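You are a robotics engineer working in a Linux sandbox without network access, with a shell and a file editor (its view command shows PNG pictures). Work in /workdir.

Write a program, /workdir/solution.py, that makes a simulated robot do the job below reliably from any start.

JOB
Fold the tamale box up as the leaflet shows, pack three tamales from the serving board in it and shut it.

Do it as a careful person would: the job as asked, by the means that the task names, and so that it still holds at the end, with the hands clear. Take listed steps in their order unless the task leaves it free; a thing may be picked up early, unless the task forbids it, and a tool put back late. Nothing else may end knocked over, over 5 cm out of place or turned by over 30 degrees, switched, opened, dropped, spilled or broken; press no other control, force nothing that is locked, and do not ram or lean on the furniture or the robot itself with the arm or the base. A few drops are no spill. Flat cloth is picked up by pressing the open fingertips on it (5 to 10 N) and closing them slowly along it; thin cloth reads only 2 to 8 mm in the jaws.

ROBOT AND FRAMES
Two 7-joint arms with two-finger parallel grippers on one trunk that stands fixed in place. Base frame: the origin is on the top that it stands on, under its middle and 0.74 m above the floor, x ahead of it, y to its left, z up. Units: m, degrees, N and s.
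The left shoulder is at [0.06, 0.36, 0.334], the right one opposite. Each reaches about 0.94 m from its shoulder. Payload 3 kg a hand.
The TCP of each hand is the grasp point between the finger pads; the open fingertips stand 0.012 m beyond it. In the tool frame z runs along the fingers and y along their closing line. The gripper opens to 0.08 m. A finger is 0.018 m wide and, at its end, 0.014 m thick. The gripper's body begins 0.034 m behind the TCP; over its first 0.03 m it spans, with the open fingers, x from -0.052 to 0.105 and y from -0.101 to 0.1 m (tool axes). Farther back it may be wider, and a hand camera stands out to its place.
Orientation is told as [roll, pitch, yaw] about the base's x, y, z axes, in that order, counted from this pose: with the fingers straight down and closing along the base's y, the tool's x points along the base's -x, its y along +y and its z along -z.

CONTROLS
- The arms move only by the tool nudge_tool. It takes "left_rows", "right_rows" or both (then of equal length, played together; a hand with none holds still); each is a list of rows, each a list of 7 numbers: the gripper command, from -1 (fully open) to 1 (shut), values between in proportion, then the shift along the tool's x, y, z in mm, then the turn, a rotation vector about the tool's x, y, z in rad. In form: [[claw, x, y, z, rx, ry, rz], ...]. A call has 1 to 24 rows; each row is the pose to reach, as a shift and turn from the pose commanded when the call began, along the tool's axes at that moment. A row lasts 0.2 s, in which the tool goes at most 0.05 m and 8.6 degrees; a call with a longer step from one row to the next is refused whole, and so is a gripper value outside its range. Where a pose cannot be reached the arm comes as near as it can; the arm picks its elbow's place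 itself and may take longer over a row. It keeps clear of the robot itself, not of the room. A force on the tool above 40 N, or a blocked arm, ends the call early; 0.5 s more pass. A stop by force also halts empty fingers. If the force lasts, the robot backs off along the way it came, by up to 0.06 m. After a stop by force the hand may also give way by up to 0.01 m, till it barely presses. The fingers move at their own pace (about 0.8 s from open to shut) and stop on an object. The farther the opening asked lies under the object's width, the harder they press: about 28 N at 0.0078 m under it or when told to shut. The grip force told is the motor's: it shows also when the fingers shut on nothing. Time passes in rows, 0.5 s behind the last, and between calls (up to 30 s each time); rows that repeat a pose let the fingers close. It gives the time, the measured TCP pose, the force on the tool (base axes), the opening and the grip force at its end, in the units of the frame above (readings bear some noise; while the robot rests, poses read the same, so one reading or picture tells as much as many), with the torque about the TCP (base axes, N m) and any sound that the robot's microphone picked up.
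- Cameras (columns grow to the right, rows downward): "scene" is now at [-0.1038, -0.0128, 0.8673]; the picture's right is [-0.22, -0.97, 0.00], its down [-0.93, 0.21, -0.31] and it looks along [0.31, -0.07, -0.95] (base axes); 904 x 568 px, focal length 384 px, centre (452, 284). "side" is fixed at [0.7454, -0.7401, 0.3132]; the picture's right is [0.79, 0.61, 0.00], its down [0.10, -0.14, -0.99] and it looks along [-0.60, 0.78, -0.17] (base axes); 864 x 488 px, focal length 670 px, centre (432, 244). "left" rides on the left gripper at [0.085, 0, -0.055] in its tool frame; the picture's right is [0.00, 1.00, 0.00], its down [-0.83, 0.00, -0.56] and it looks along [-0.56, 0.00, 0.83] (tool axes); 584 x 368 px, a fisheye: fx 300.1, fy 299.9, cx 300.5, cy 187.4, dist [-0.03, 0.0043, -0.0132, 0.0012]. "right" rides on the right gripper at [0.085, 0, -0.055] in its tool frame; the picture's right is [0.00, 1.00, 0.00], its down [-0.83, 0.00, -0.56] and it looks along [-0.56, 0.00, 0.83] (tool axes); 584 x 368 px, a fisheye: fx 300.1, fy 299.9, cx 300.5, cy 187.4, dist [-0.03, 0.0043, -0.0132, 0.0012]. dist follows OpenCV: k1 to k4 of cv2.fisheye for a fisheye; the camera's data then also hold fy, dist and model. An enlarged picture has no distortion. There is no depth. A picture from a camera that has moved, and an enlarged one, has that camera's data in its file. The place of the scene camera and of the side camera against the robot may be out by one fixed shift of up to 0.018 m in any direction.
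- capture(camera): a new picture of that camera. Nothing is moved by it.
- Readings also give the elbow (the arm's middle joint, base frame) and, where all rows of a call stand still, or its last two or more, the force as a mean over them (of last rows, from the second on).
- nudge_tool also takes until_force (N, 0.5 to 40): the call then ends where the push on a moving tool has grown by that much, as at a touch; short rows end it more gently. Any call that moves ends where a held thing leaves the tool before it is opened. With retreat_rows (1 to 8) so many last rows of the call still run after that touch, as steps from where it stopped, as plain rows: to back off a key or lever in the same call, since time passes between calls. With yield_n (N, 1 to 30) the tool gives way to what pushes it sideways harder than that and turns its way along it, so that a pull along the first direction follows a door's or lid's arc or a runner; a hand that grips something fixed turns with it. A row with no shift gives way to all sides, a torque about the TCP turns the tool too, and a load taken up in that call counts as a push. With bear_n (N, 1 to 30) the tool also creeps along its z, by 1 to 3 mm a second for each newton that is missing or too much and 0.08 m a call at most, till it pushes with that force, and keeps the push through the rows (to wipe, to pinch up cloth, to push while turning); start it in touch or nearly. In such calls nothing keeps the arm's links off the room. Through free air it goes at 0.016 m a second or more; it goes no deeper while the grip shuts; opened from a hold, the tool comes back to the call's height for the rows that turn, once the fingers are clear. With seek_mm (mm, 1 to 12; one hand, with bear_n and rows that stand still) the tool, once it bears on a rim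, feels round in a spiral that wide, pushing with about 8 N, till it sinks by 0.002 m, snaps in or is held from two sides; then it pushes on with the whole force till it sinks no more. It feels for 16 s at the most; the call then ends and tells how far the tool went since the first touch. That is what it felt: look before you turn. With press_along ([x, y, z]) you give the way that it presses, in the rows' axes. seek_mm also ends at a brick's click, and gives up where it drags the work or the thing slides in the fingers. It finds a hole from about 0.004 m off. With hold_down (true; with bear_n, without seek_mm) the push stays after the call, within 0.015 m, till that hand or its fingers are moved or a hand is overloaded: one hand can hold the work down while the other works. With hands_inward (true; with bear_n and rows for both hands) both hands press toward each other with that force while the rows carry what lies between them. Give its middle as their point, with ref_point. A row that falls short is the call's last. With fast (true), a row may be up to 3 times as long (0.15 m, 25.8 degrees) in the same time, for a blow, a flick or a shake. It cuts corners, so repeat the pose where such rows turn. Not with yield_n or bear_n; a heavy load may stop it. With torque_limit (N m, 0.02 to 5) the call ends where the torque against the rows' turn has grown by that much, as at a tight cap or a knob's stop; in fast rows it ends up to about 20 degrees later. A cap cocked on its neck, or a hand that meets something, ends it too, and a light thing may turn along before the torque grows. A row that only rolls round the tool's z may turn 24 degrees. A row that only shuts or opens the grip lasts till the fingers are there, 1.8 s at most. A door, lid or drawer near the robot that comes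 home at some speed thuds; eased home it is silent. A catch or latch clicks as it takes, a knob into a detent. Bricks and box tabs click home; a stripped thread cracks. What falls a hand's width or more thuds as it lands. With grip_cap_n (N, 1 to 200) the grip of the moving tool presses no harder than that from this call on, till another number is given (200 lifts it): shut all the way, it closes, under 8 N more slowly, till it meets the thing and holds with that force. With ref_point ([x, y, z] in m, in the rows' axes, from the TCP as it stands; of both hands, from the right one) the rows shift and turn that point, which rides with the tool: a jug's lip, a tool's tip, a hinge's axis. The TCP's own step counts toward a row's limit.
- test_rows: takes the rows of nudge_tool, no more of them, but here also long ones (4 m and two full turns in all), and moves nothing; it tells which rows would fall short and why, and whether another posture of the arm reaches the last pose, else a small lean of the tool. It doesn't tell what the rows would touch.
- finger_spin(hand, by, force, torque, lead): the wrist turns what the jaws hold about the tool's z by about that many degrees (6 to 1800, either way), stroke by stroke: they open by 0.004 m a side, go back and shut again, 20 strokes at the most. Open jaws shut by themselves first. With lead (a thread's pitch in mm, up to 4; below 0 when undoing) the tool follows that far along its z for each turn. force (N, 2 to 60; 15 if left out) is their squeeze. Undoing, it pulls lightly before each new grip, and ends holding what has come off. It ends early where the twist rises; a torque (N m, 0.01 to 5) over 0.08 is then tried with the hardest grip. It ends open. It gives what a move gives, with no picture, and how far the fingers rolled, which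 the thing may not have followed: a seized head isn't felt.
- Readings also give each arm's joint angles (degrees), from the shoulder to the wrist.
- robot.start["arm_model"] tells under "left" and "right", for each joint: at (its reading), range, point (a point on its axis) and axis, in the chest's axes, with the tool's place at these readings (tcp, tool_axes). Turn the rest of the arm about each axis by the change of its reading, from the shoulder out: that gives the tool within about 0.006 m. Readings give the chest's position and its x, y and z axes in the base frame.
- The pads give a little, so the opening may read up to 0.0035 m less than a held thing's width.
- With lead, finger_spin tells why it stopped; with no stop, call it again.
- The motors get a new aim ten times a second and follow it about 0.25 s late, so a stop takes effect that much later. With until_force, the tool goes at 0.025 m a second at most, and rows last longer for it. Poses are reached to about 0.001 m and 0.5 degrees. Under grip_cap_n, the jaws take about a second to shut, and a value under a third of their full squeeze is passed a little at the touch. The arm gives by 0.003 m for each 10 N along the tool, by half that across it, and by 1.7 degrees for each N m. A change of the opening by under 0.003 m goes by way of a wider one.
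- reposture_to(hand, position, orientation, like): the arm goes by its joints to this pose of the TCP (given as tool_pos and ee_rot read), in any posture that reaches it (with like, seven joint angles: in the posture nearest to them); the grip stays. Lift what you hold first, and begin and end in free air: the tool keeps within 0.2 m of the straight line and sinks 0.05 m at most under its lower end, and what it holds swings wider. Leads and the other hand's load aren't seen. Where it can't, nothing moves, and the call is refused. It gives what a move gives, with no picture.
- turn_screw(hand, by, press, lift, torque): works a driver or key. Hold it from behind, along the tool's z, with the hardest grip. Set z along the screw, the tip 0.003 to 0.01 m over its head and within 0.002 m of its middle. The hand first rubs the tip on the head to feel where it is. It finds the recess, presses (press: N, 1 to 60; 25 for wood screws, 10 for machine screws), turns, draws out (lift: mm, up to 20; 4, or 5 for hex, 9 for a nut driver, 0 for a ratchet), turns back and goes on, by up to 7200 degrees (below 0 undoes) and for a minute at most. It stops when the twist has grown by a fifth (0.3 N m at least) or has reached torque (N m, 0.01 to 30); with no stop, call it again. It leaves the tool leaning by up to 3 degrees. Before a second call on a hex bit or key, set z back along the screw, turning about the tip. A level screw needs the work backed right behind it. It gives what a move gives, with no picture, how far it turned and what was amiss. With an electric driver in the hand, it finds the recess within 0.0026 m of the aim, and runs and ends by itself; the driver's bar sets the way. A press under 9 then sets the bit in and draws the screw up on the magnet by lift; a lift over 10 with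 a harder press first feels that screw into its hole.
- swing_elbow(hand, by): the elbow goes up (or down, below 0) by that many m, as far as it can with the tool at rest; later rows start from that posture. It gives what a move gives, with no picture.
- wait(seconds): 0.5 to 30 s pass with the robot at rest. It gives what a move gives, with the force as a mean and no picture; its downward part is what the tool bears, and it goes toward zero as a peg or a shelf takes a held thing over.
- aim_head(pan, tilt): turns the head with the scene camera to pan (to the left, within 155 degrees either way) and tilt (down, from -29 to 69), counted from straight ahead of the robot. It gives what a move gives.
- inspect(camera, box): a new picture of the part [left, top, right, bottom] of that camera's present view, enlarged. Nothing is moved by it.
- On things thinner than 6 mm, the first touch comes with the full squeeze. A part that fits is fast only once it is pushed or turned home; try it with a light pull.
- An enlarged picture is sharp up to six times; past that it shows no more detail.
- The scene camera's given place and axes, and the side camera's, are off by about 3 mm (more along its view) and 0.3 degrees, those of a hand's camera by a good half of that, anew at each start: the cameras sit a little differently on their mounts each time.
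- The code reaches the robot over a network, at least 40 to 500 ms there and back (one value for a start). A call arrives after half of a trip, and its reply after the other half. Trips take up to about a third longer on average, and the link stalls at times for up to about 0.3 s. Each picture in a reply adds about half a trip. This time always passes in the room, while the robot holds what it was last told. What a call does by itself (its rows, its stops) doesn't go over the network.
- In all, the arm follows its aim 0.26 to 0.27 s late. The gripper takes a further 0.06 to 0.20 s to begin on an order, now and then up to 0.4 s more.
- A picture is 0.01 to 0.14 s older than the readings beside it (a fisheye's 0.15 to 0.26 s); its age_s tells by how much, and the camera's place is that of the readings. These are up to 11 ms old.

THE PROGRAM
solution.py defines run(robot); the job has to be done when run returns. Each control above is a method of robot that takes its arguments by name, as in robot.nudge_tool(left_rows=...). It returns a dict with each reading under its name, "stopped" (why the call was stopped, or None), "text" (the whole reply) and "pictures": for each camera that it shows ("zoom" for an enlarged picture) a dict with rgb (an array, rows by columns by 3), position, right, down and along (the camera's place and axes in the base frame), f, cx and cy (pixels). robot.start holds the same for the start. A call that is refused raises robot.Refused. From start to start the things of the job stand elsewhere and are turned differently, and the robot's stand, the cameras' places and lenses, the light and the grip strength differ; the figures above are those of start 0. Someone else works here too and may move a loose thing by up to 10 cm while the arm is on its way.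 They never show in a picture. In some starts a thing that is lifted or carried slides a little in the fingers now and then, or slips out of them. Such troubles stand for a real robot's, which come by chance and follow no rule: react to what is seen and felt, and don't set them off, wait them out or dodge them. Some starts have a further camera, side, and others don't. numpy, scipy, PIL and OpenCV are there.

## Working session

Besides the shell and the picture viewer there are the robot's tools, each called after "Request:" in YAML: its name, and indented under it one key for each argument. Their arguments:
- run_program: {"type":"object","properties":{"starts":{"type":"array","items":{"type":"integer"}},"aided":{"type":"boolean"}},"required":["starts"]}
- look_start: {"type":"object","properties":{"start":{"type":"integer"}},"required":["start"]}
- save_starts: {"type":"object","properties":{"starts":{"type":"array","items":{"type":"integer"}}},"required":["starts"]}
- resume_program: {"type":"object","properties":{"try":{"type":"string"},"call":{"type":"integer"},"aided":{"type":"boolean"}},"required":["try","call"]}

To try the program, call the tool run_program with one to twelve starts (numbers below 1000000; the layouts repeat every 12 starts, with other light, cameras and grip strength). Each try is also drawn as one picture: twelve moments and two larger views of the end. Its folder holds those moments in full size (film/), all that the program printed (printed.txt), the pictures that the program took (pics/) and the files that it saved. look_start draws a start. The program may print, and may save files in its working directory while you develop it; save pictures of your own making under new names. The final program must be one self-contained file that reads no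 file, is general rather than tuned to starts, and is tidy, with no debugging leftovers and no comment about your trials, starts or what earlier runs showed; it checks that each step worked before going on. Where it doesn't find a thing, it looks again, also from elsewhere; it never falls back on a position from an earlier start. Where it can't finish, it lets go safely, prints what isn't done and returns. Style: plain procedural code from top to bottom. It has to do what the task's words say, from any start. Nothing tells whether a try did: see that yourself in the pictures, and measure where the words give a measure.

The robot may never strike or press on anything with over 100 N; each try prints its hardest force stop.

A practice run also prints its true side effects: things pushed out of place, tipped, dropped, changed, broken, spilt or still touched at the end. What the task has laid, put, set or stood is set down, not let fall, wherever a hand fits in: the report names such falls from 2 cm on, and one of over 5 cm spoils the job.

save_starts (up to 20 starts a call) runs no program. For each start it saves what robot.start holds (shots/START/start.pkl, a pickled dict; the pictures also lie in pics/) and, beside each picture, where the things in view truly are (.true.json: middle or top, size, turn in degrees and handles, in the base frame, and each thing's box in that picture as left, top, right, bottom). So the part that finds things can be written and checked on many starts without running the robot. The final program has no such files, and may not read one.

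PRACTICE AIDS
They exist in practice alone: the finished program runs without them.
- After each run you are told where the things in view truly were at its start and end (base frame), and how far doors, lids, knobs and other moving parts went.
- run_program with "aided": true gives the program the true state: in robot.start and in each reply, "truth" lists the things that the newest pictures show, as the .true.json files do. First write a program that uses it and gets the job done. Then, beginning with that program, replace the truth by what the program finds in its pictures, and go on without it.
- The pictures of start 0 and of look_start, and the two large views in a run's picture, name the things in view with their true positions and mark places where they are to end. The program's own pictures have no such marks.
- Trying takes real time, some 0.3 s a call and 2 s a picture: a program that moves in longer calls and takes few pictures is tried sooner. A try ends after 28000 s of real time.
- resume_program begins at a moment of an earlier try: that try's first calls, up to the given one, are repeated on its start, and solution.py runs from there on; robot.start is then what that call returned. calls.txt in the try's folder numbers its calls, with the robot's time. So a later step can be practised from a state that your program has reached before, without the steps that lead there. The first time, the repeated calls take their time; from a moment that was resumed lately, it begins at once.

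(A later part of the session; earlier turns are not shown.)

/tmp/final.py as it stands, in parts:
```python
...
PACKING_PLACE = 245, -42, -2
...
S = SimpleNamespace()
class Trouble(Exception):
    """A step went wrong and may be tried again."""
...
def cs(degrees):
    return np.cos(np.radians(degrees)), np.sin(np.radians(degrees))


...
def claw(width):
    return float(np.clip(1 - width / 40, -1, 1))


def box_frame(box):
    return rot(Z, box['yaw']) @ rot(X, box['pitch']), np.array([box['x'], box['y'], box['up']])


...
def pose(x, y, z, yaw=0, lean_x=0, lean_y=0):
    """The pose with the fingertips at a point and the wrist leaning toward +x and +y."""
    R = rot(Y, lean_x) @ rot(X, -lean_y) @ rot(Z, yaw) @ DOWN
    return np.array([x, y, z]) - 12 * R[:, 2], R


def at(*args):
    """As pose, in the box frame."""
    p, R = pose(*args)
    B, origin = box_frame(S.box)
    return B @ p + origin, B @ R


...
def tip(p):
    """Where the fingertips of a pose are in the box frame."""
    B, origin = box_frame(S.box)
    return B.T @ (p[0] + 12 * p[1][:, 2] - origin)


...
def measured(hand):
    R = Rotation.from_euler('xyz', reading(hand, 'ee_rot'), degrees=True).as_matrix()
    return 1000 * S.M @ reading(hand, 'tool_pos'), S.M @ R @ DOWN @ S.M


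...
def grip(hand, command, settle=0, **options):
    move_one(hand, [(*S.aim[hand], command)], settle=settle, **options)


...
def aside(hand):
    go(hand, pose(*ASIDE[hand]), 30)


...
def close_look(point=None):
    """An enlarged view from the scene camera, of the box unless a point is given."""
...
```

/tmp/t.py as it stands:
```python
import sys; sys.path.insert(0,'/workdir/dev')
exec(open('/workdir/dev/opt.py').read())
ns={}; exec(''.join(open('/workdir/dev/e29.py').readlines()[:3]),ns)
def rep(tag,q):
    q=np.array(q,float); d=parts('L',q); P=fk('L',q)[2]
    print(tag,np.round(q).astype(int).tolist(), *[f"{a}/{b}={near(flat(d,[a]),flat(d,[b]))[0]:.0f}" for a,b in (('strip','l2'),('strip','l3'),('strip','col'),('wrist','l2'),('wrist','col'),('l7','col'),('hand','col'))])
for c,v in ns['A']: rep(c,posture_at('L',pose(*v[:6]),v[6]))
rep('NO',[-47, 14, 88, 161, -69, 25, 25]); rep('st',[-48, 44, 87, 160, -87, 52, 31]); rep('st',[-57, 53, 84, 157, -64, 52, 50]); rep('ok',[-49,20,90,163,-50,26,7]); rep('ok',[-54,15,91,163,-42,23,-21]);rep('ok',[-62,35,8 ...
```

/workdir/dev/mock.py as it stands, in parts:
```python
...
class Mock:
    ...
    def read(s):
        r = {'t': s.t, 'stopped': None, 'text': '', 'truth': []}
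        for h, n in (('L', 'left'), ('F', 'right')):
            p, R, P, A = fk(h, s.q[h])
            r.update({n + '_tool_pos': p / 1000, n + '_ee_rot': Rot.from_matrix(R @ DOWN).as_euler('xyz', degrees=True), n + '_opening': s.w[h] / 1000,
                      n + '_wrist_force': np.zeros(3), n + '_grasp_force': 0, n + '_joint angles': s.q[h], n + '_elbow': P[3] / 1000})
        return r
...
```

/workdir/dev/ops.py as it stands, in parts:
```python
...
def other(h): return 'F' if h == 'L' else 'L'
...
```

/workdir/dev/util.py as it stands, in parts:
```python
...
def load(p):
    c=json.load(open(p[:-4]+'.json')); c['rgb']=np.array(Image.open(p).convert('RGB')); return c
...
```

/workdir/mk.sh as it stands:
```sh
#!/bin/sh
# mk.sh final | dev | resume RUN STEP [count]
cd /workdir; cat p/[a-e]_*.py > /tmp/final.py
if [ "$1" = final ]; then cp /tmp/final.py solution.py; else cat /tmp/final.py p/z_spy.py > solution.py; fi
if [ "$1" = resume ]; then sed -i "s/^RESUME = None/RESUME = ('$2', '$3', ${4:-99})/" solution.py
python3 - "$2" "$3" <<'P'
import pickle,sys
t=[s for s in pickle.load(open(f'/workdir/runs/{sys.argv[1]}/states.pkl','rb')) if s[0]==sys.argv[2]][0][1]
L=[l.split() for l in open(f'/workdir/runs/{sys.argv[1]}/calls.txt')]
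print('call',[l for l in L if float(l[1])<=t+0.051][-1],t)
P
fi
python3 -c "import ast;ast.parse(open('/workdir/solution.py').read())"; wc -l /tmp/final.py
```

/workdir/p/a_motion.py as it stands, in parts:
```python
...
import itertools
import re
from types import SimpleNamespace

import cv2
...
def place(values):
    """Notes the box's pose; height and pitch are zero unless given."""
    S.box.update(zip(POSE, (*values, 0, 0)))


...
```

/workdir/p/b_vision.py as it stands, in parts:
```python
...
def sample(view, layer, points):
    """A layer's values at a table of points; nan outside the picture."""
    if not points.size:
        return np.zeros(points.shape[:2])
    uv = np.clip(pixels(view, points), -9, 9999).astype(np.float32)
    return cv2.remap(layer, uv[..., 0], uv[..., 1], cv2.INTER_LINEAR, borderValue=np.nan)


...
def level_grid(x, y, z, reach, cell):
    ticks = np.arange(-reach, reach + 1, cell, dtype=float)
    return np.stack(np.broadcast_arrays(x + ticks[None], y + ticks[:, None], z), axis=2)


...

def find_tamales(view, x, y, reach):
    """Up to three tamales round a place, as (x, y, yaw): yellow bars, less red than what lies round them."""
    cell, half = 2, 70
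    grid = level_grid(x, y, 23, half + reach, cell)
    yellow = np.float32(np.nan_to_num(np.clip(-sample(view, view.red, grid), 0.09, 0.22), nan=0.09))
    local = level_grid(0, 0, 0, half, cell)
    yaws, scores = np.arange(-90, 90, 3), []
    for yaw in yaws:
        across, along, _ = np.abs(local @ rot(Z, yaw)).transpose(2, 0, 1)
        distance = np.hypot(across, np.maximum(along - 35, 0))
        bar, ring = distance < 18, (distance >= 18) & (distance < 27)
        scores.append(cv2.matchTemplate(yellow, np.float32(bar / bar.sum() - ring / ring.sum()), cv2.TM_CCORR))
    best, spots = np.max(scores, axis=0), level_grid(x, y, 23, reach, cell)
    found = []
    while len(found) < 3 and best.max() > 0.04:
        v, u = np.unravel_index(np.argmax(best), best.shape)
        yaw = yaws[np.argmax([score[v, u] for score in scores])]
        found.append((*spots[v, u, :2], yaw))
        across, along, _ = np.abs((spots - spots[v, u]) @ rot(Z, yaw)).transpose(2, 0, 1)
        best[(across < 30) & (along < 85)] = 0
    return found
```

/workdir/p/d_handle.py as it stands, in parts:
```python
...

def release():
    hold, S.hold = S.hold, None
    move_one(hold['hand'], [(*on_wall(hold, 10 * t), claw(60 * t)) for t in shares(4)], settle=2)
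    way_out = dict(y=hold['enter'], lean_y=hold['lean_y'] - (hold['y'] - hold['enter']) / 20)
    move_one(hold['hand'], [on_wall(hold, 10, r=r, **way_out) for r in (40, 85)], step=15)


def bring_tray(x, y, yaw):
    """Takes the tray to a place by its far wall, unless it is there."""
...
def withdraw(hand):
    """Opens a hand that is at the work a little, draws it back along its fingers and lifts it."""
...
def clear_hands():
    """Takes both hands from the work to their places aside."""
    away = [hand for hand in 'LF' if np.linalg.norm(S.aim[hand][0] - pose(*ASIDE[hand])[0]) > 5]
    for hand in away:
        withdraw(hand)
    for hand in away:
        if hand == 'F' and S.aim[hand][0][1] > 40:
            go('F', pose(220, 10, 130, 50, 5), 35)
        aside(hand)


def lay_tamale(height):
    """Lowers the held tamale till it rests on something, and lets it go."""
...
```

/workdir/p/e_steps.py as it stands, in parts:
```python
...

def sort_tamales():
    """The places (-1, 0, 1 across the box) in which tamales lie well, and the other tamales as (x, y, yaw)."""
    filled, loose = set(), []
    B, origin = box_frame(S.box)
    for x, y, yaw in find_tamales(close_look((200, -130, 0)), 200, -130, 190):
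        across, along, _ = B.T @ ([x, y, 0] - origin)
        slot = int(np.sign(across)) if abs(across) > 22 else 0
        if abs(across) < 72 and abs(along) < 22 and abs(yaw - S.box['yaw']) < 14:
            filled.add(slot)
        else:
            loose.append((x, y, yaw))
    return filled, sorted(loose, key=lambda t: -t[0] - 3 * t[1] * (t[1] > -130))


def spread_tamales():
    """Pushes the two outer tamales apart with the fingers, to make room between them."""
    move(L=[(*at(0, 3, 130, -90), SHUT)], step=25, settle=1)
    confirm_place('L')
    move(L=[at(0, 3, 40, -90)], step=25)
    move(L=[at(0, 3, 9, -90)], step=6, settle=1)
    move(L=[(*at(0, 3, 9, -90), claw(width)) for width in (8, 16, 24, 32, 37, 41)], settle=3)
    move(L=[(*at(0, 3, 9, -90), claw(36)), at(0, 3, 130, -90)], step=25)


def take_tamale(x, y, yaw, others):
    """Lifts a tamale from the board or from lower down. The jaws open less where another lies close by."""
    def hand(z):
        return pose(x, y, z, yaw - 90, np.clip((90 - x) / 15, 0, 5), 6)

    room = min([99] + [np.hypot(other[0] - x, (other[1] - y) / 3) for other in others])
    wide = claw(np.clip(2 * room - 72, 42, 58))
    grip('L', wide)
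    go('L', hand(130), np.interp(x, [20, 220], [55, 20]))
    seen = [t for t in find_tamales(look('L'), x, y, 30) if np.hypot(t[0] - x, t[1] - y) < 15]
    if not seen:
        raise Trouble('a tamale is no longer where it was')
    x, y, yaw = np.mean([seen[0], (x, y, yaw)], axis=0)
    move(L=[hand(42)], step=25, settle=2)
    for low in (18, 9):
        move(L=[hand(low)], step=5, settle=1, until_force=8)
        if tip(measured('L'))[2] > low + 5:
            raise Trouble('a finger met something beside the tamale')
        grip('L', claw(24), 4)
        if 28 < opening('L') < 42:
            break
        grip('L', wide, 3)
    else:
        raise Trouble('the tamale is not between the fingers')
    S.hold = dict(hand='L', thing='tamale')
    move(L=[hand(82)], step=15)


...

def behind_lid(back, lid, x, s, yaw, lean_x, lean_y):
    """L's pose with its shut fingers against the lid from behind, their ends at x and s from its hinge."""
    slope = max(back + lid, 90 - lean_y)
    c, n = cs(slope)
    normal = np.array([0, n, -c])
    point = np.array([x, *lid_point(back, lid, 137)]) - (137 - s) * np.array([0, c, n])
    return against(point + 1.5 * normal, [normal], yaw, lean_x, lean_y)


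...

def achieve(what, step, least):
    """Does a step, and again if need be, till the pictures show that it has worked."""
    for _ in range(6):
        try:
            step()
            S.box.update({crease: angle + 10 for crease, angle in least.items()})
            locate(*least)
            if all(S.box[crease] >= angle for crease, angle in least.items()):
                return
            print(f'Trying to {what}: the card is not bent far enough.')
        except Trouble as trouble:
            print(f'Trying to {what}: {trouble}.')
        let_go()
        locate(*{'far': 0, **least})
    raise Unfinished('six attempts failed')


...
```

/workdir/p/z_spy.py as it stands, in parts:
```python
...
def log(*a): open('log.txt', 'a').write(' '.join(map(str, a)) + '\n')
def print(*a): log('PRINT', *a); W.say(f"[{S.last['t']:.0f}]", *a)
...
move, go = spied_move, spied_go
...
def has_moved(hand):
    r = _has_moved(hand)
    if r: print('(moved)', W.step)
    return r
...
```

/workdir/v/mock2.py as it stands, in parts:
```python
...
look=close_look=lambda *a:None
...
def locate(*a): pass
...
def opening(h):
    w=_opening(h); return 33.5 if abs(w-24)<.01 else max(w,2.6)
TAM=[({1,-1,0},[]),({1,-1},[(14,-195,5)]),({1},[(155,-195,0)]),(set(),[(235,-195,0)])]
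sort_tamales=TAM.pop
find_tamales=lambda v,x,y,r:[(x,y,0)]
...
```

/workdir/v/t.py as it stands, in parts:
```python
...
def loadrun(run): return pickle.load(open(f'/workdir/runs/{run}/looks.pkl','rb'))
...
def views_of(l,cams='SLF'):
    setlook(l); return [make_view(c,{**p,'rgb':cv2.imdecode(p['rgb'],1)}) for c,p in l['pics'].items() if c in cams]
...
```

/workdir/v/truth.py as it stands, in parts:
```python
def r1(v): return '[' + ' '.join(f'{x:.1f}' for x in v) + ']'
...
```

View /tmp/m.png

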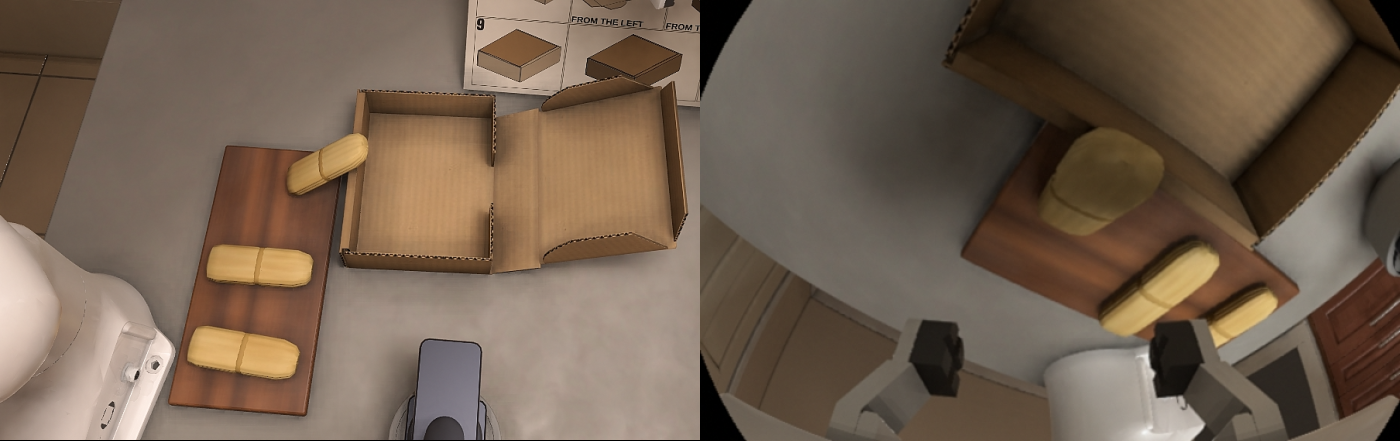

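```bash
cd /workdir && export OMP_NUM_THREADS=1 && python3 - <<'P'
s=open('p/b_vision.py').read()
s=s.replace('''def find_tamales(view, x, y, reach):''','''def yellow(view, points):
    return np.float32(np.nan_to_num(np.clip(-sample(view, view.red, points), 0.09, 0.22), nan=0.09))


def find_tamales(view, x, y, reach):''')
s=s.replace('''    grid = level_grid(x, y, 23, half + reach, cell)
    yellow = np.float32(np.nan_to_num(np.clip(-sample(view, view.red, grid), 0.09, 0.22), nan=0.09))
''','''    table = yellow(view, level_grid(x, y, 23, half + reach, cell))
''').replace("cv2.matchTemplate(yellow,","cv2.matchTemplate(table,")
s=s.rstrip('\n')+'''


def fit_tamale(views, x, y, yaw):
    """Middle, yaw and tilt of the tamale near a place, and how clearly it shows so in the poorer of two views."""
    inner = [(s, t, 0) for s in (-15, 0, 15) for t in np.linspace(-35, 35, 6)] + [(0, t, 0) for t in (-48, 48)] * 2
    outer = [(s, t, 0) for s in (-22, 22) for t in np.linspace(-35, 35, 6)] + [(0, t, 0) for t in (-58, 58)] * 2
    weights = np.r_[np.ones(len(inner)) / len(inner), -np.ones(len(outer)) / len(outer)]
    draw, middle, spread = np.random.default_rng(0), [x, y, 28, yaw, 0], np.diag([10, 10, 16, 14, 24]) ** 2
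    for _ in range(14):
        poses = draw.multivariate_normal(middle, spread, 2000)
        axes = Rotation.from_euler('ZX', poses[:, 3:], degrees=True).as_matrix()
        points = poses[:, None, :3] + np.array(inner + outer) @ axes.transpose(0, 2, 1)
        scores = np.array([yellow(view, points) @ weights for view in views])
        best = np.argsort(scores.sum(0))[-120:]
        middle, spread = poses[best].mean(0), np.cov(poses[best].T)
    return middle, scores[:, best].mean(1).min()


'''
open('p/b_vision.py','w').write(s)
P
cat > /tmp/o5.py <<'P'
exec(open('/workdir/v/t.py').read())
E=[]
for run in sys.argv[1:]:
    L=loadrun(run)
    for i in range(8,len(L)):
        a,b=L[i-1],L[i]
        if b['tag'][:4]!='pack' or 'L' not in b['pics'] or 'S' not in a['pics'] or b['t']-a['t']<3 or b['hold']: continue
        S.seats=b['seats']; vs=views_of(a)+views_of(b); p,R=b['tool']['L']; tipp=p+12*R[:,2]
        f=min(find_tamales(vs[0],200,-130,190),key=lambda t:np.hypot(t[0]-tipp[0],t[1]-tipp[1]))
        t0=time.process_time(); m,sc=fit_tamale(vs,*f); t0=time.process_time()-t0
        T=min(([1000*t['centre'][0],1000*b['m']*t['centre'][1],1000*t['centre'][2],(b['m']*t['yaw']+90)%180-90,t['tilt']] for t in b['tam']),key=lambda t:np.hypot(t[0]-f[0],t[1]-f[1]))
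        e=m-T; E.append([*e,sc])
        if np.abs(e[:3]).max()>4.5 or abs(e[3])>5 or abs(e[4])>10 or sc<.05 or T[4]: print(run,i,r1(m),r1(T),f'{sc:.3f}')
E=np.array(E); np.set_printoptions(precision=3,suppress=True); print(len(E),t0,'\n',np.percentile(E,[0,10,50,90,100],axis=0))
P
R=$(ls runs | grep -E '^08[578]'); python3 /tmp/o5.py $(echo $R | cut -d' ' -f1-15) > /tmp/a1 2>&1 & python3 /tmp/o5.py $(echo $R | cut -d' ' -f16-) > /tmp/a2 2>&1; wait; cat /tmp/a1 /tmp/a2
```

```text
085_start36 63 [235.8 -192.2 27.9 -4.8 -1.3] [236.0 -195.0 22.0 -5.0 0.0] 0.130
085_start36 68 [154.5 -191.9 26.8 0.7 1.2] [154.0 -195.0 22.0 0.0 0.0] 0.130
085_start39 69 [143.7 -193.7 27.8 -2.0 2.1] [146.0 -195.0 22.0 0.0 0.0] 0.130
085_start40 66 [213.5 -179.7 29.7 -5.6 -1.4] [213.0 -182.0 22.0 -7.0 0.0] 0.127
085_start40 71 [148.4 -192.3 28.6 1.0 2.2] [149.0 -194.0 22.0 0.0 0.0] 0.130
085_start41 66 [225.7 -194.8 27.5 -6.5 -2.1] [228.0 -195.0 22.0 -5.0 0.0] 0.126
085_start41 71 [145.2 -194.5 29.4 -0.4 1.7] [146.0 -195.0 22.0 0.0 0.0] 0.130
085_start42 66 [227.1 -195.9 28.7 -4.3 -1.7] [228.0 -195.0 22.0 -5.0 0.0] 0.129
085_start43 74 [158.7 -182.7 27.6 0.3 1.5] [160.0 -183.0 22.0 0.0 0.0] 0.130
085_start45 66 [226.8 -193.3 28.5 -2.9 -0.9] [228.0 -195.0 22.0 -5.0 0.0] 0.128
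085_start45 71 [144.8 -192.1 28.5 1.1 1.9] [146.0 -195.0 22.0 0.0 0.0] 0.130
085_start45 74 [155.0 -202.6 28.6 1.0 2.2] [156.0 -205.0 22.0 1.0 0.0] 0.130
087_start59 66 [233.0 -193.0 26.9 -4.7 -1.1] [236.0 -195.0 22.0 -5.0 0.0] 0.130
087_start59 71 [151.2 -193.4 29.5 0.1 0.9] [154.0 -195.0 22.0 0.0 0.0] 0.130
38 0.16257996999999946 
 [[-3.019 -2.627 -2.842 -1.999 -7.165  0.126]
 [-2.311 -1.016 -0.036 -1.289 -4.296  0.128]
 [-0.38   0.638  2.784  0.047 -1.379  0.13 ]
 [ 1.01   2.538  6.675  1.533  1.89   0.13 ]
 [ 2.121  3.06   7.689  2.487  2.191  0.13 ]]
087_start71 78 [233.2 -190.2 30.7 -4.2 0.7] [236.0 -195.0 22.0 -5.0 0.0] 0.130
087_start71 83 [151.8 -189.4 32.8 1.3 1.9] [154.0 -195.0 22.0 0.0 0.0] 0.130
087_start74 72 [178.6 -195.7 26.9 -4.9 -1.3] [178.0 -195.0 22.0 -5.0 0.0] 0.128
088_start47 71 [155.3 -193.6 26.8 1.3 1.0] [154.0 -195.0 22.0 0.0 0.0] 0.130
088_start71 66 [234.2 -192.4 26.9 -4.9 -0.6] [236.0 -195.0 22.0 -5.0 0.0] 0.130
088_start71 71 [152.1 -192.4 28.6 0.8 0.6] [154.0 -195.0 22.0 0.0 0.0] 0.130
088_start72 73 [234.4 -191.5 26.9 -4.1 -1.4] [236.0 -195.0 22.0 -5.0 0.0] 0.130
088_start73 70 [246.0 -139.0 50.9 -14.1 31.5] [247.0 -140.0 49.0 -10.0 38.0] 0.129
088_start73 73 [246.8 -136.1 52.8 -14.1 30.5] [247.0 -140.0 49.0 -10.0 38.0] 0.130
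088_start73 76 [245.8 -138.4 51.6 -14.1 30.8] [247.0 -140.0 49.0 -10.0 38.0] 0.127
088_start73 79 [246.9 -135.4 53.6 -13.8 30.9] [247.0 -140.0 49.0 -10.0 38.0] 0.130
088_start73 82 [247.0 -136.8 54.3 -16.8 31.0] [247.0 -140.0 49.0 -10.0 38.0] 0.127
088_start75 90 [145.3 -192.9 28.3 0.3 1.6] [146.0 -195.0 22.0 0.0 0.0] 0.130
088_start79 67 [228.4 -196.1 15.5 -7.2 -10.9] [228.0 -195.0 22.0 -5.0 0.0] 0.127
37 0.15216596899999857 
 [[ -2.845  -2.456  -6.514  -6.768 -10.879   0.127]
 [ -2.002  -1.557  -1.744  -3.92   -7.217   0.128]
 [ -0.219  -0.063   1.873  -0.296  -2.57    0.13 ]
 [  0.735   3.657   5.692   1.544   1.729   0.13 ]
 [  1.801   5.576  10.801   2.68    3.283   0.13 ]]
```

```bash
cd /workdir && export OMP_NUM_THREADS=1 && python3 - <<'P'
import pickle
L=pickle.load(open('runs/088_start73/looks.pkl','rb')); print(L[-2]['tam'][1])
P
cp p/b_vision.py /tmp/bv.py
for v in "17 20 50 55" "16 21 46 54" "17 20 45 50"; do set -- $v; sed -e "s/(-15, 0, 15)/(-$1, 0, $1)/; s/(-22, 22)/(-$2, $2)/; s/(-48, 48)/(-$3, $3)/; s/(-58, 58)/(-$4, $4)/" /tmp/bv.py > p/b_vision.py; echo "== $v"
R=$(ls runs | grep -E '^08[578]'); python3 /tmp/o5.py $(echo $R | cut -d' ' -f1-15) > /tmp/a1 2>&1 & python3 /tmp/o5.py $(echo $R | cut -d' ' -f16-) > /tmp/a2 2>&1; wait; tail -5 /tmp/a1 | sed -n '1p;3p;5p';  tail -5 /tmp/a2| sed -n '1p;3p;5p'; grep 'start73 70' /tmp/a2; done; cp /tmp/bv.py p/b_vision.py
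```

```text
{'name': 'tamale', 'centre': [0.064, 0.195, 0.022], 'size': [0.036, 0.104, 0.02], 'yaw': 175.0, 'tilt': 0, 'foot_top_z': [0.012, 0.032]}
== 17 20 50 55
 [[-3.239 -0.845 -2.808 -1.962 -6.047  0.104]
 [-0.412  0.445  2.22  -0.179 -1.265  0.124]
 [ 1.769  3.308  7.193  0.955  2.858  0.13 ]]
 [[-2.805 -1.927 -6.11  -8.221 -8.583  0.07 ]
 [-0.464  0.799  2.047 -0.348 -1.708  0.121]
 [ 1.775  5.001 10.204  0.893  2.771  0.13 ]]
088_start73 70 [246.8 -137.2 52.4 -18.2 29.4] [247.0 -140.0 49.0 -10.0 38.0] 0.073
== 16 21 46 54
 [[-3.026 -1.21  -4.367 -2.658 -8.745  0.123]
 [-0.31   1.197  1.925 -0.279 -4.478  0.13 ]
 [ 2.038  4.024  8.177  0.651 -0.303  0.13 ]]
 [[ -2.946  -1.342  -6.64   -6.852 -16.037   0.1  ]
 [ -0.88    1.063   2.247  -0.753  -5.399   0.13 ]
 [  1.867   5.229  10.136   1.285  -0.727   0.13 ]]
088_start73 70 [246.9 -136.5 54.9 -16.9 30.3] [247.0 -140.0 49.0 -10.0 38.0] 0.105
== 17 20 45 50
 [[-3.481 -5.734 -3.173 -3.992 -9.538  0.094]
 [-0.5   -1.747  1.882 -0.236 -1.89   0.11 ]
 [ 1.897  6.846  8.392  0.908  1.275  0.114]]
 [[ -2.92   -6.793  -6.681 -14.082 -18.627   0.061]
 [ -0.212   2.355   0.546  -1.14   -4.095   0.105]
 [  3.285   7.128   9.351   0.915   0.877   0.113]]
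088_start73 70 [250.3 -138.8 43.2 -24.1 19.7] [247.0 -140.0 49.0 -10.0 38.0] 0.064
```

```bash
cd /workdir && export OMP_NUM_THREADS=1 && python3 - <<'P'
s=open('p/e_steps.py').read()
a=s.index("def sort_tamales():"); b=s.index("def spread_tamales():")
s=s[:a]+'''def sort_tamales(view):
    """The places (-1, 0, 1 across the box) in which tamales lie well, and the other tamales as (x, y, yaw)."""
    filled, loose = [], []
    B, origin = box_frame(S.box)
    for x, y, yaw in find_tamales(view, 200, -130, 190):
        across, along, _ = B.T @ ([x, y, 0] - origin)
        if abs(across) < 72 and abs(along) < 22 and abs(yaw - S.box['yaw']) < 14:
            filled.append(np.sign(across) if abs(across) > 22 else 0)
        else:
            loose.append((x, y, yaw))
    return filled, sorted(loose, key=lambda t: -t[0] - 3 * t[1] * (t[1] > -130))


'''+s[b:]
a=s.index("def take_tamale("); b=s.index("def behind_lid(")
s=s[:a]+'''def take_tamale(view, x, y, yaw, others):
    """Lifts a tamale seen in a view, and tells how far one end of it hangs down if it lay propped up."""
    def hand(height):
        return pose(x, y, height, yaw - 90, np.clip((90 - x) / 15, 0, 5), 6)

    room = min([99] + [np.hypot(other[0] - x, (other[1] - y) / 3) for other in others])
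    wide = claw(np.clip(2 * room - 72, 42, 58))
    grip('L', wide)
    go('L', hand(130), np.interp(x, [20, 220], [55, 20]))
    (x, y, z, yaw, tilt), clear = fit_tamale([view, look('L')], x, y, yaw)
    if clear < 0.07:
        raise Trouble('a tamale is no longer where it was')
    level, sag = (18, 0) if z < 38 and abs(tilt) < 20 else (z - 6, 10 + 52 * abs(cs(tilt)[1]))
    move(L=[hand(level + 24 + sag)], step=25, settle=2)
    for low in (level, level - 9):
        move(L=[hand(low)], step=5, settle=1, until_force=8)
        if tip(measured('L'))[2] > low + 5:
            raise Trouble('a finger met something beside the tamale')
        grip('L', claw(24), 4)
        if 28 < opening('L') < 42:
            S.hold = dict(hand='L', thing='tamale')
            move(L=[hand(82 + sag)], step=15)
            return sag
        grip('L', wide, 3)
    raise Trouble('the tamale is not between the fingers')


def put_tamale(slot, sag):
    for _ in range(3):
        move(L=[at(37 * slot, 3, 82 + sag, -90, 0, 7)], step=20, settle=1)
        if not has_moved('L'):
            break
    move(L=[at(37 * slot, 3, 34 + sag, -90, 0, 7)], step=12, settle=1)
    lay_tamale(9)
    move(L=[at(37 * slot, 3, 130, -90, 0, 7)], step=20)


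def pack():
    bring_tray(*PACKING_PLACE)
    go('F', pose(470, -400, 280, 30), 15)
    for _ in range(5):
        view = close_look((200, -130, 0))
        filled, loose = sort_tamales(view)
        if len(filled) == 3:
            return
        if not loose:
            raise Trouble('no further tamale is to be seen')
        slot = next(slot for slot in (1, -1, 0) if slot not in filled)
        if slot == 0:
            spread_tamales()
        put_tamale(slot, take_tamale(view, *loose[0], loose[1:]))
        aside('L')
        locate()
    raise Trouble('the tamales do not lie side by side in the box')


'''+s[b:]
open('p/e_steps.py','w').write(s)
s=open('v/mock2.py').read()
s=s.replace("sort_tamales=TAM.pop","sort_tamales=lambda v:TAM.pop()\nfit_tamale=lambda v,x,y,yaw:((x,y,22,yaw,0),.1)")
open('v/mock2.py','w').write(s)
s=open('p/z_spy.py').read()
s=s.replace("def achieve(what","_fit_tamale = fit_tamale\ndef fit_tamale(*a):\n    r = _fit_tamale(*a); log('   fit', r1(r[0]), round(r[1], 3)); return r\ndef achieve(what")
open('p/z_spy.py','w').write(s)
P
./mk.sh resume 088_start73 "pack three tamales"; awk '$2>670 && $2<684' runs/088_start73/calls.txt | cut -c1-80; grep -A14 "has slid to the tips" runs/088_start75/log.txt | cut -c1-190; grep -B3 "has slid to the tips" runs/088_start75/log.txt | cut -c1-190
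```

```text
call ['313', '652.9', 's', 'reposture_to'] 652.9
1551 /tmp/final.py
324 671.0 s nudge_tool
325 672.0 s nudge_tool
326 674.2 s nudge_tool
327 677.8 s reposture_to
328 679.7 s reposture_to
329 679.8 s inspect
330 682.5 s reposture_to
331 682.5 s inspect
332 683.8 s nudge_tool
PRINT Trying to fold the back ears in: the box has slid to the tips of the fingers.
let_go:1058 t=459 go L  |  box=216,-32,-3 up=78 tilt=4
set_down:965 t=461 F=86,-44,53 f=-0,-0,-1 w=2.3 |  box=216,-32,-3 up=78 tilt=4
set_down:966 t=464 F=87,-43,53 f=0,0,-1 w=2.3 |  box=212,-24,-3 up=79 tilt=3
set_down:967 t=467 F=86,-44,53 f=-0,-1,-0 w=2.3 |  box=175,-25,-3 tilt=1
release:972 t=469 F=96,-43,53 f=0,-0,0 w=60.7 |  box=176,-25,-3
release:974 t=470 F=97,-46,85 f=0,0,0 w=60.7 |  box=176,-25,-3
withdraw:1020 t=471 F=97,-46,85 f=-0,-0,-0 w=72.5 |  box=176,-25,-3
   SHORT left  row 2 (row 2: the arm would meet the robot's body; short by 0.005 m and 0.0 degrees)
withdraw:1021 t=472 F=97,-47,96 f=-0,0,0 w=72.5 |  box=176,-25,-3
PRINT While letting go: a pose is out of reach.
withdraw:1020 t=474 F=97,-47,95 f=0,-0,0 w=80.1 |  box=176,-25,-3
   SHORT left  row 1 (row 1: the arm would meet the robot's body; short by 0.008 m and 0.0 degrees)
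withdraw:1021 t=474 F=97,-47,95 f=0,1,-0 w=80.1 |  box=176,-25,-3
PRINT While letting go: a pose is out of reach.
   measure #52 SLF share=0.57 err [1.5 0.6 0.4 -2.7 -0.5]  cpu=0.2
   measure #52 SLF share=0.57 err [1.5 0.6 0.4 -2.7 -0.5]  cpu=0.2
follow_slip:674 t=458 F=86,-44,53 f=-0,-0,-0 w=2.3 |  box=216,-32,-3 up=78 tilt=4
PRINT Trying to fold the back ears in: the box has slid to the tips of the fingers.
```

```bash
cd /workdir && export OMP_NUM_THREADS=1 && python3 - <<'P'
s=open('p/a_motion.py').read()
s=s.replace("import re\nfrom types","import re\nfrom contextlib import suppress\nfrom types")
open('p/a_motion.py','w').write(s)
s=open('p/d_handle.py').read()
s=s.replace('''def release():
    hold, S.hold''','''def release():
    """Lets the far wall go and takes the hand aside."""
    hold, S.hold''')
s=s.replace('''for r in (40, 85)], step=15)
''','''for r in (40, 85)], step=15)
    aside(hold['hand'])
''')
s=s.replace("    release()\n    clear_hands()\n    locate()","    release()\n    locate()")
s=s.replace('''    for hand in away:
        withdraw(hand)
''','''    for hand in away:
        with suppress(Trouble):
            withdraw(hand)
''')
open('p/d_handle.py','w').write(s)
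s=open('p/e_steps.py').read()
s=s.replace("    release()\n    place((213, 134, 10))\n    aside('L')\n","    release()\n    place((213, 134, 10))\n")
s=s.replace("    release()\n    aside('L')\n","    release()\n").replace("    release()\n    aside('F')\n","    release()\n")
open('p/e_steps.py','w').write(s)
P
grep -n -A2 "release()" p/[de]_*.py | grep -v '^--' | head -40; ./mk.sh resume 088_start73 "pack three tamales" 1
```

```text
p/d_handle.py:172:def release():
p/d_handle.py-173-    """Lets the far wall go and takes the hand aside."""
p/d_handle.py-174-    hold, S.hold = S.hold, None
p/d_handle.py:192:    release()
p/d_handle.py-193-    locate()
p/d_handle.py-194-
p/d_handle.py:267:                release()
p/d_handle.py-268-            return clear_hands()
p/d_handle.py-269-        except Trouble as trouble:
p/e_steps.py:22:    release()
p/e_steps.py-23-    place((213, 134, 10))
p/e_steps.py-24-
p/e_steps.py:147:    release()
p/e_steps.py-148-
p/e_steps.py-149-
p/e_steps.py:164:    release()
p/e_steps.py-165-
p/e_steps.py-166-
p/e_steps.py:250:    release()
p/e_steps.py-251-
p/e_steps.py-252-
call ['313', '652.9', 's', 'reposture_to'] 652.9
1550 /tmp/final.py
```

Request:
resume_program:
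  try: "088_start73"
  call: 328
  aided: true

```text
start 73: the program ran to its end; ended at 770 s after 67 calls; force stops 2, the hardest at 40 N; side effects: tamale was dropped, not set down; tamale was let fall 7 cm into its place; picture: runs/089_start73/film.png
truly, at the start (base frame, m): tamale box middle [0.12, -0.138, 0.002], turned -177.0 degrees; tamale middle [0.228, 0.195, 0.022], turned -175.0 degrees; tamale box inside top [0.12, -0.14, 0.003], turned -177.0 degrees; tamale middle [0.064, 0.195, 0.022], turned 175.0 degrees; tamale middle [0.146, 0.195, 0.022], turned -180.0 degrees; box leaflet middle [0.461, -0.203, 0.133], turned -90.0 degrees
truly, at the end (base frame, m): tamale box middle [0.245, 0.036, 0.002], turned -178.0 degrees; tamale middle [0.302, 0.044, 0.013], turned -175.0 degrees; tamale box inside top [0.245, 0.034, 0.003], turned -178.0 degrees; tamale middle [0.19, 0.033, 0.013], turned -179.0 degrees; tamale middle [0.246, 0.033, 0.013], turned -179.0 degrees; tamale box wall top middle [0.242, 0.107, 0.055], turned to 88.9 degrees (shut 90.0, open 0.0); tamale box left front ear middle [0.3, 0.109, 0.029], turned to 89.6 degrees (shut 90.0, open 0.0); box leaflet middle [0.461, -0.203, 0.133], turned -90.0 degrees; tamale box front wall middle [0.242, 0.11, 0.028], turned to 89.5 degrees (shut 90.0, open 0.0); tamale box inner wall middle [0.242, 0.103, 0.029], turned to 90.3 degrees (shut 90.0, open 0.0); tamale box left side middle [0.332, 0.039, 0.028], turned to 89.1 degrees (shut 90.0, open 0.0); tamale box left lid wing middle [0.333, -0.16, 0.022], turned to 93.8 degrees (shut 90.0, open 0.0); tamale box right front ear middle [0.185, 0.105, 0.028], turned to 89.6 degrees (shut 90.0, open 0.0); serving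 board middle [0.146, 0.195, 0.006], turned -90.0 degrees; tamale box lid flap middle [0.256, -0.247, 0.014], turned to 35.2 degrees (shut 90.0, open 0.0); tamale box lid middle [0.252, -0.16, 0.002], turned to -0.0 degrees (shut 90.0, open 0.0)
truly, parts that move: tamale box left lid wing turns from 90 (shut) to 0 (open) degrees: 0 at the start, 0 to 172 on the way, 93.8 at the end; tamale box left back ear turns from 90 (shut) to 0 (open) degrees: 0 at the start, 0 to 171 on the way, 89 at the end; tamale box left front ear turns from 90 (shut) to 0 (open) degrees: -0 at the start, -0 to 132.7 on the way, 89.6 at the end; tamale box inner wall turns from 90 (shut) to 0 (open) degrees: -0 at the start, -7 to 107.7 on the way, 90.3 at the end; tamale box wall top turns from 90 (shut) to 0 (open) degrees: -0 at the start, -0 to 97.8 on the way, 88.9 at the end; tamale box front wall turns from 90 (shut) to 0 (open) degrees: -0 at the start, -3.8 to 90.5 on the way, 89.5 at the end; tamale box left side turns from 90 (shut) to 0 (open) degrees: -0 at the start, -0 to 115.2 on the way, 89.1 at the end; tamale box back wall turns from 90 (shut) to 0 (open) degrees: -0 at the start, -3.8 to 1.9 on the way, 0 at the end
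[696] (moved) pack three tamales
[770] The box is folded, packed with three tamales and shut.
```

```bash
cd /workdir && cut -c1-170 runs/089_start73/log.txt | head -34
```

```text
== pack three tamales t=677.9
pack:1407 t=680 go F  | F=89 N=89 Ffe=90 Nfe=90 Fbe=89 Nbe=90 front=90 rim=89 inner=90 Fw=94 flap=35 TAM 64,-195,22 TAM 146,-195,22 box=245,-36,-2
   tamales #0 66,-194,6 146,-194,-3 278,-40,-3 | true 282,-43,-2,13 64,-195,5,22 146,-195,0,22
take_tamale:1375 t=681 L=82,234,270 f=-0,0,0 w=58.5 | Nw=94 box=245,-36,-2
take_tamale:1376 t=685 go L  |  box=245,-36,-2
   fit [146.0 -192.2 27.1 1.0 -0.3] 0.13
take_tamale:1381 t=688 L=-95,-154,43 f=0,0,-0 w=58.5 |  box=245,-36,-2
take_tamale:1383 t=689 L=-96,-155,17 f=-1,-0,0 w=58.5 |  box=245,-36,-2
take_tamale:1386 t=691 L=-96,-155,17 f=0,-0,0 w=33.9 |  box=245,-36,-2
take_tamale:1389 t=693 L=-95,-153,82 f=0,1,0 w=33.9 |  box=245,-36,-2
put_tamale:1397 t=696 L=-38,3,82 f=-0,1,-0 w=33.9 |  box=245,-36,-2
   measure #3 SL share=0.52 err [-1.1 1.8 0.5 -0.0 0.0]  cpu=0.1
   measure #3 SL share=0.30 err [-1.7 32.0 4.1 -0.0 0.0]  cpu=0.1
PRINT (moved) pack three tamales
put_tamale:1397 t=697 L=-38,3,81 f=0,-0,-0 w=33.9 |  box=245,-36,-2
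   measure #5 SL share=0.56 err [-0.8 1.7 0.6 -0.0 0.0]  cpu=0.1
   measure #5 SL share=0.26 err [-1.0 53.0 3.5 -0.0 0.0]  cpu=0.1
put_tamale:1400 t=700 L=-39,3,35 f=-1,0,-0 w=33.9 |  box=245,-36,-2
lay_tamale:1064 t=702 L=-37,2,10 f=1,1,0 w=33.9 |  box=245,-36,-2
lay_tamale:1064 t=703 L=-36,3,10 f=-1,-1,3 w=33.9 |  box=245,-36,-2
lay_tamale:1068 t=704 L=-37,3,10 f=0,-0,3 w=41.0 |  box=245,-36,-2
put_tamale:1402 t=706 L=-36,3,128 f=-0,0,0 w=41.0 |  box=245,-36,-2
pack:1419 t=710 go L  |  box=245,-36,-2
   measure #6 S share=0.41 err [0.6 1.6 0.3]  cpu=0.1
   measure #6 S share=0.23 err [-0.1 6.8 5.8]  cpu=0.1
clear_hands:1057 t=712 go F  |  box=245,-36,-2
   measure #7 S share=0.43 err [0.9 3.3 5.6]  cpu=0.1
   measure #7 S share=0.43 err [0.9 3.3 5.6]  cpu=0.1
   measure #8 S share=0.23 err [-0.4 6.7 5.6]  cpu=0.1
locate:709 t=715 F=57,-23,328 f=0,1,-0 w=59.7 |  box=245,-36,-2
   measure #10 FS share=0.50 err [1.9 1.7 1.3]  cpu=0.2
   measure #10 FS share=0.50 err [1.9 1.7 1.3]  cpu=0.2
locate:711 t=718 go F  |  box=245,-36,-2
   tamales #11 66,-194,6 204,-30,-3 278,-40,-3 | true 282,-43,-2,13 207,-32,-2,13 64,-195,5,22
```

```bash
cd /workdir && ./mk.sh resume 088_start80 "pack three tamales" 1 && cat >> solution.py <<'P'
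_put=put_tamale; DROPS=[(-10,-52),None,(5,-100)][::-1]
def put_tamale(slot,sag):
    d=DROPS.pop() if DROPS else None
    if not d: return _put(slot,sag)
    move(L=[at(*d,82,-90,0,7)],step=20,settle=2); move(L=[at(*d,64,-90,0,7)],step=10,settle=2); S.hold=None
    grip('L',claw(55),5); raise Trouble('staged drop')
P
```

```text
call ['299', '711.4', 's', 'reposture_to'] 711.4
1550 /tmp/final.py
```

Request:
resume_program:
  try: "088_start80"
  call: 299
  aided: true

```text
start 80: the program ran to its end; ended at 729 s after 10 calls; force stops 2, the hardest at 58 N; side effects: tamale board was pushed out of place; tamale is still touched; picture: runs/090_start80/film.png
truly, at the start (base frame, m): tamale box middle [0.192, -0.109, 0.002], turned -172.0 degrees; tamale middle [0.228, 0.195, 0.022], turned -175.0 degrees; tamale box inside top [0.192, -0.111, 0.003], turned -172.0 degrees; tamale middle [0.146, 0.195, 0.022], turned -180.0 degrees; tamale middle [0.064, 0.195, 0.022], turned 175.0 degrees; box leaflet middle [0.49, -0.182, 0.133], turned -80.0 degrees; door lever middle [0.772, 0.612, 0.281], turned to -0.0 degrees (shut 0.0, open 40.0); tamale box left back ear middle [0.318, -0.193, 0.002], turned to 0.0 degrees (shut 90.0, open 0.0); tamale box left side middle [0.304, -0.094, 0.002], turned to -0.0 degrees (shut 90.0, open 0.0); tamale box left lid wing middle [0.32, -0.293, 0.002], turned to 0.0 degrees (shut 90.0, open 0.0); tamale box left front ear middle [0.291, 0.005, 0.002], turned to -0.0 degrees (shut 90.0, open 0.0); tamale box back wall middle [0.206, -0.209, 0.002], turned to -0.0 degrees (shut 90.0, open 0.0); tamale box lid middle [0.219, -0.304, 0.002], turned to 0.0 degrees (shut 90.0, open 0.0); tamale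 box front wall middle [0.179, -0.009, 0.002], turned to -0.0 degrees (shut 90.0, open 0.0); tamale box wall top middle [0.175, 0.02, 0.002], turned to -0.0 degrees (shut 90.0, open 0.0)
truly, at the end (base frame, m): tamale box middle [0.233, 0.046, 0.002], turned -176.0 degrees; tamale middle [0.127, 0.391, 0.024], turned -127.0 degrees; tamale box inside top [0.233, 0.044, 0.003], turned -176.0 degrees; tamale middle [0.18, 0.451, 0.021], turned -124.0 degrees; tamale middle [0.226, 0.519, 0.018], turned -119.0 degrees; tamale box left front ear middle [0.301, 0.134, 0.037], turned to 65.3 degrees (shut 90.0, open 0.0); tamale box inner wall middle [0.226, 0.143, 0.064], turned to 39.2 degrees (shut 90.0, open 0.0); tamale box wall top middle [0.225, 0.159, 0.04], turned to 48.4 degrees (shut 90.0, open 0.0); tamale box front wall middle [0.226, 0.14, 0.019], turned to 41.1 degrees (shut 90.0, open 0.0); box leaflet middle [0.49, -0.182, 0.133], turned -80.0 degrees; tamale box left side middle [0.331, 0.053, 0.026], turned to 63.8 degrees (shut 90.0, open 0.0); tamale box left lid wing middle [0.328, -0.145, 0.03], turned to 94.4 degrees (shut 90.0, open 0.0); tamale box lid flap middle [0.254, -0.24, 0.02], turned to 1.2 degrees (shut 90.0, open 0.0); tamale box lid middle [0.247, -0.15, 0.009], turned to 6.7 degrees (shut 90.0, open 0.0); tamale box left back ear middle [0.31, -0.019, 0.038], turned to 90.4 degrees (shut 90.0, open 0.0); tamale box right lid wing middle [0.167, -0.156, 0.03], turned to 95.2 degrees (shut 90.0, open 0.0)
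truly, parts that move: door lever turns from 0 (shut) to 40 (open) degrees: -0 at the start, -0 to -0 on the way, -0 at the end; tamale box left back ear turns from 90 (shut) to 0 (open) degrees: 0 at the start, -0.1 to 172 on the way, 90.4 at the end; tamale box left side turns from 90 (shut) to 0 (open) degrees: -0 at the start, -0 to 108.2 on the way, 63.8 at the end; tamale box left lid wing turns from 90 (shut) to 0 (open) degrees: 0 at the start, 0 to 172 on the way, 94.4 at the end; tamale box left front ear turns from 90 (shut) to 0 (open) degrees: -0 at the start, -0 to 125.8 on the way, 65.3 at the end; tamale box back wall turns from 90 (shut) to 0 (open) degrees: -0 at the start, -2.2 to 10.1 on the way, -0.3 at the end; tamale box lid turns from 90 (shut) to 0 (open) degrees: 0 at the start, -1.1 to 22.5 on the way, 6.7 at the end; tamale box front wall turns from 90 (shut) to 0 (open) degrees: -0 at the start, -2.2 to 90.5 on the way, 41.1 at the end
[716] Trying to pack three tamales: no further tamale is to be seen.
[729] Stopped: the box is not to be seen. Not done: pack three tamales.
```

```bash
cd /workdir && grep -vE "withdraw|clear_hands|measure" runs/090_start80/log.txt | cut -c1-170 | head -70
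```

```text
== pack three tamales t=713.4
pack:1407 t=716 go F  | F=64 Ffe=65 Fbe=90 front=41 rim=48 inner=39 lid=7 Fw=94 Nw=95 TAM 127,-390,24 TAM 180,-451,21 TAM 226,-519,18 box=233,-46,-4
   tamales #0 | true 127,-390,-53,24 180,-451,-56,21 226,-519,-61,18
PRINT Trying to pack three tamales: no further tamale is to be seen.
locate:709 t=725 F=55,-15,331 f=-1,1,0 w=60.5 |  box=233,-46,-4
locate:711 t=729 go F  |  box=233,-46,-4
PRINT Stopped: the box is not to be seen. Not done: pack three tamales.
END F=64 Ffe=65 Fbe=90 front=41 rim=48 inner=39 lid=7 Fw=94 Nw=95 TAM 127,-391,24 TAM 180,-451,21 TAM 226,-519,18 box=233,-46,-4
```

```bash
cd /workdir && ./mk.sh dev && cat >> solution.py <<'P'
_put=put_tamale; DROPS=[(-10,-52),None,(5,-100)][::-1]
def put_tamale(slot,sag):
    d=DROPS.pop() if DROPS else None
    if not d: return _put(slot,sag)
    move(L=[at(*d,82,-90,0,7)],step=20,settle=2); move(L=[at(*d,66,-90,0,7)],step=10,settle=2); S.hold=None
    grip('L',claw(55),5); raise Trouble('staged drop')
P
```

```text
1550 /tmp/final.py
```

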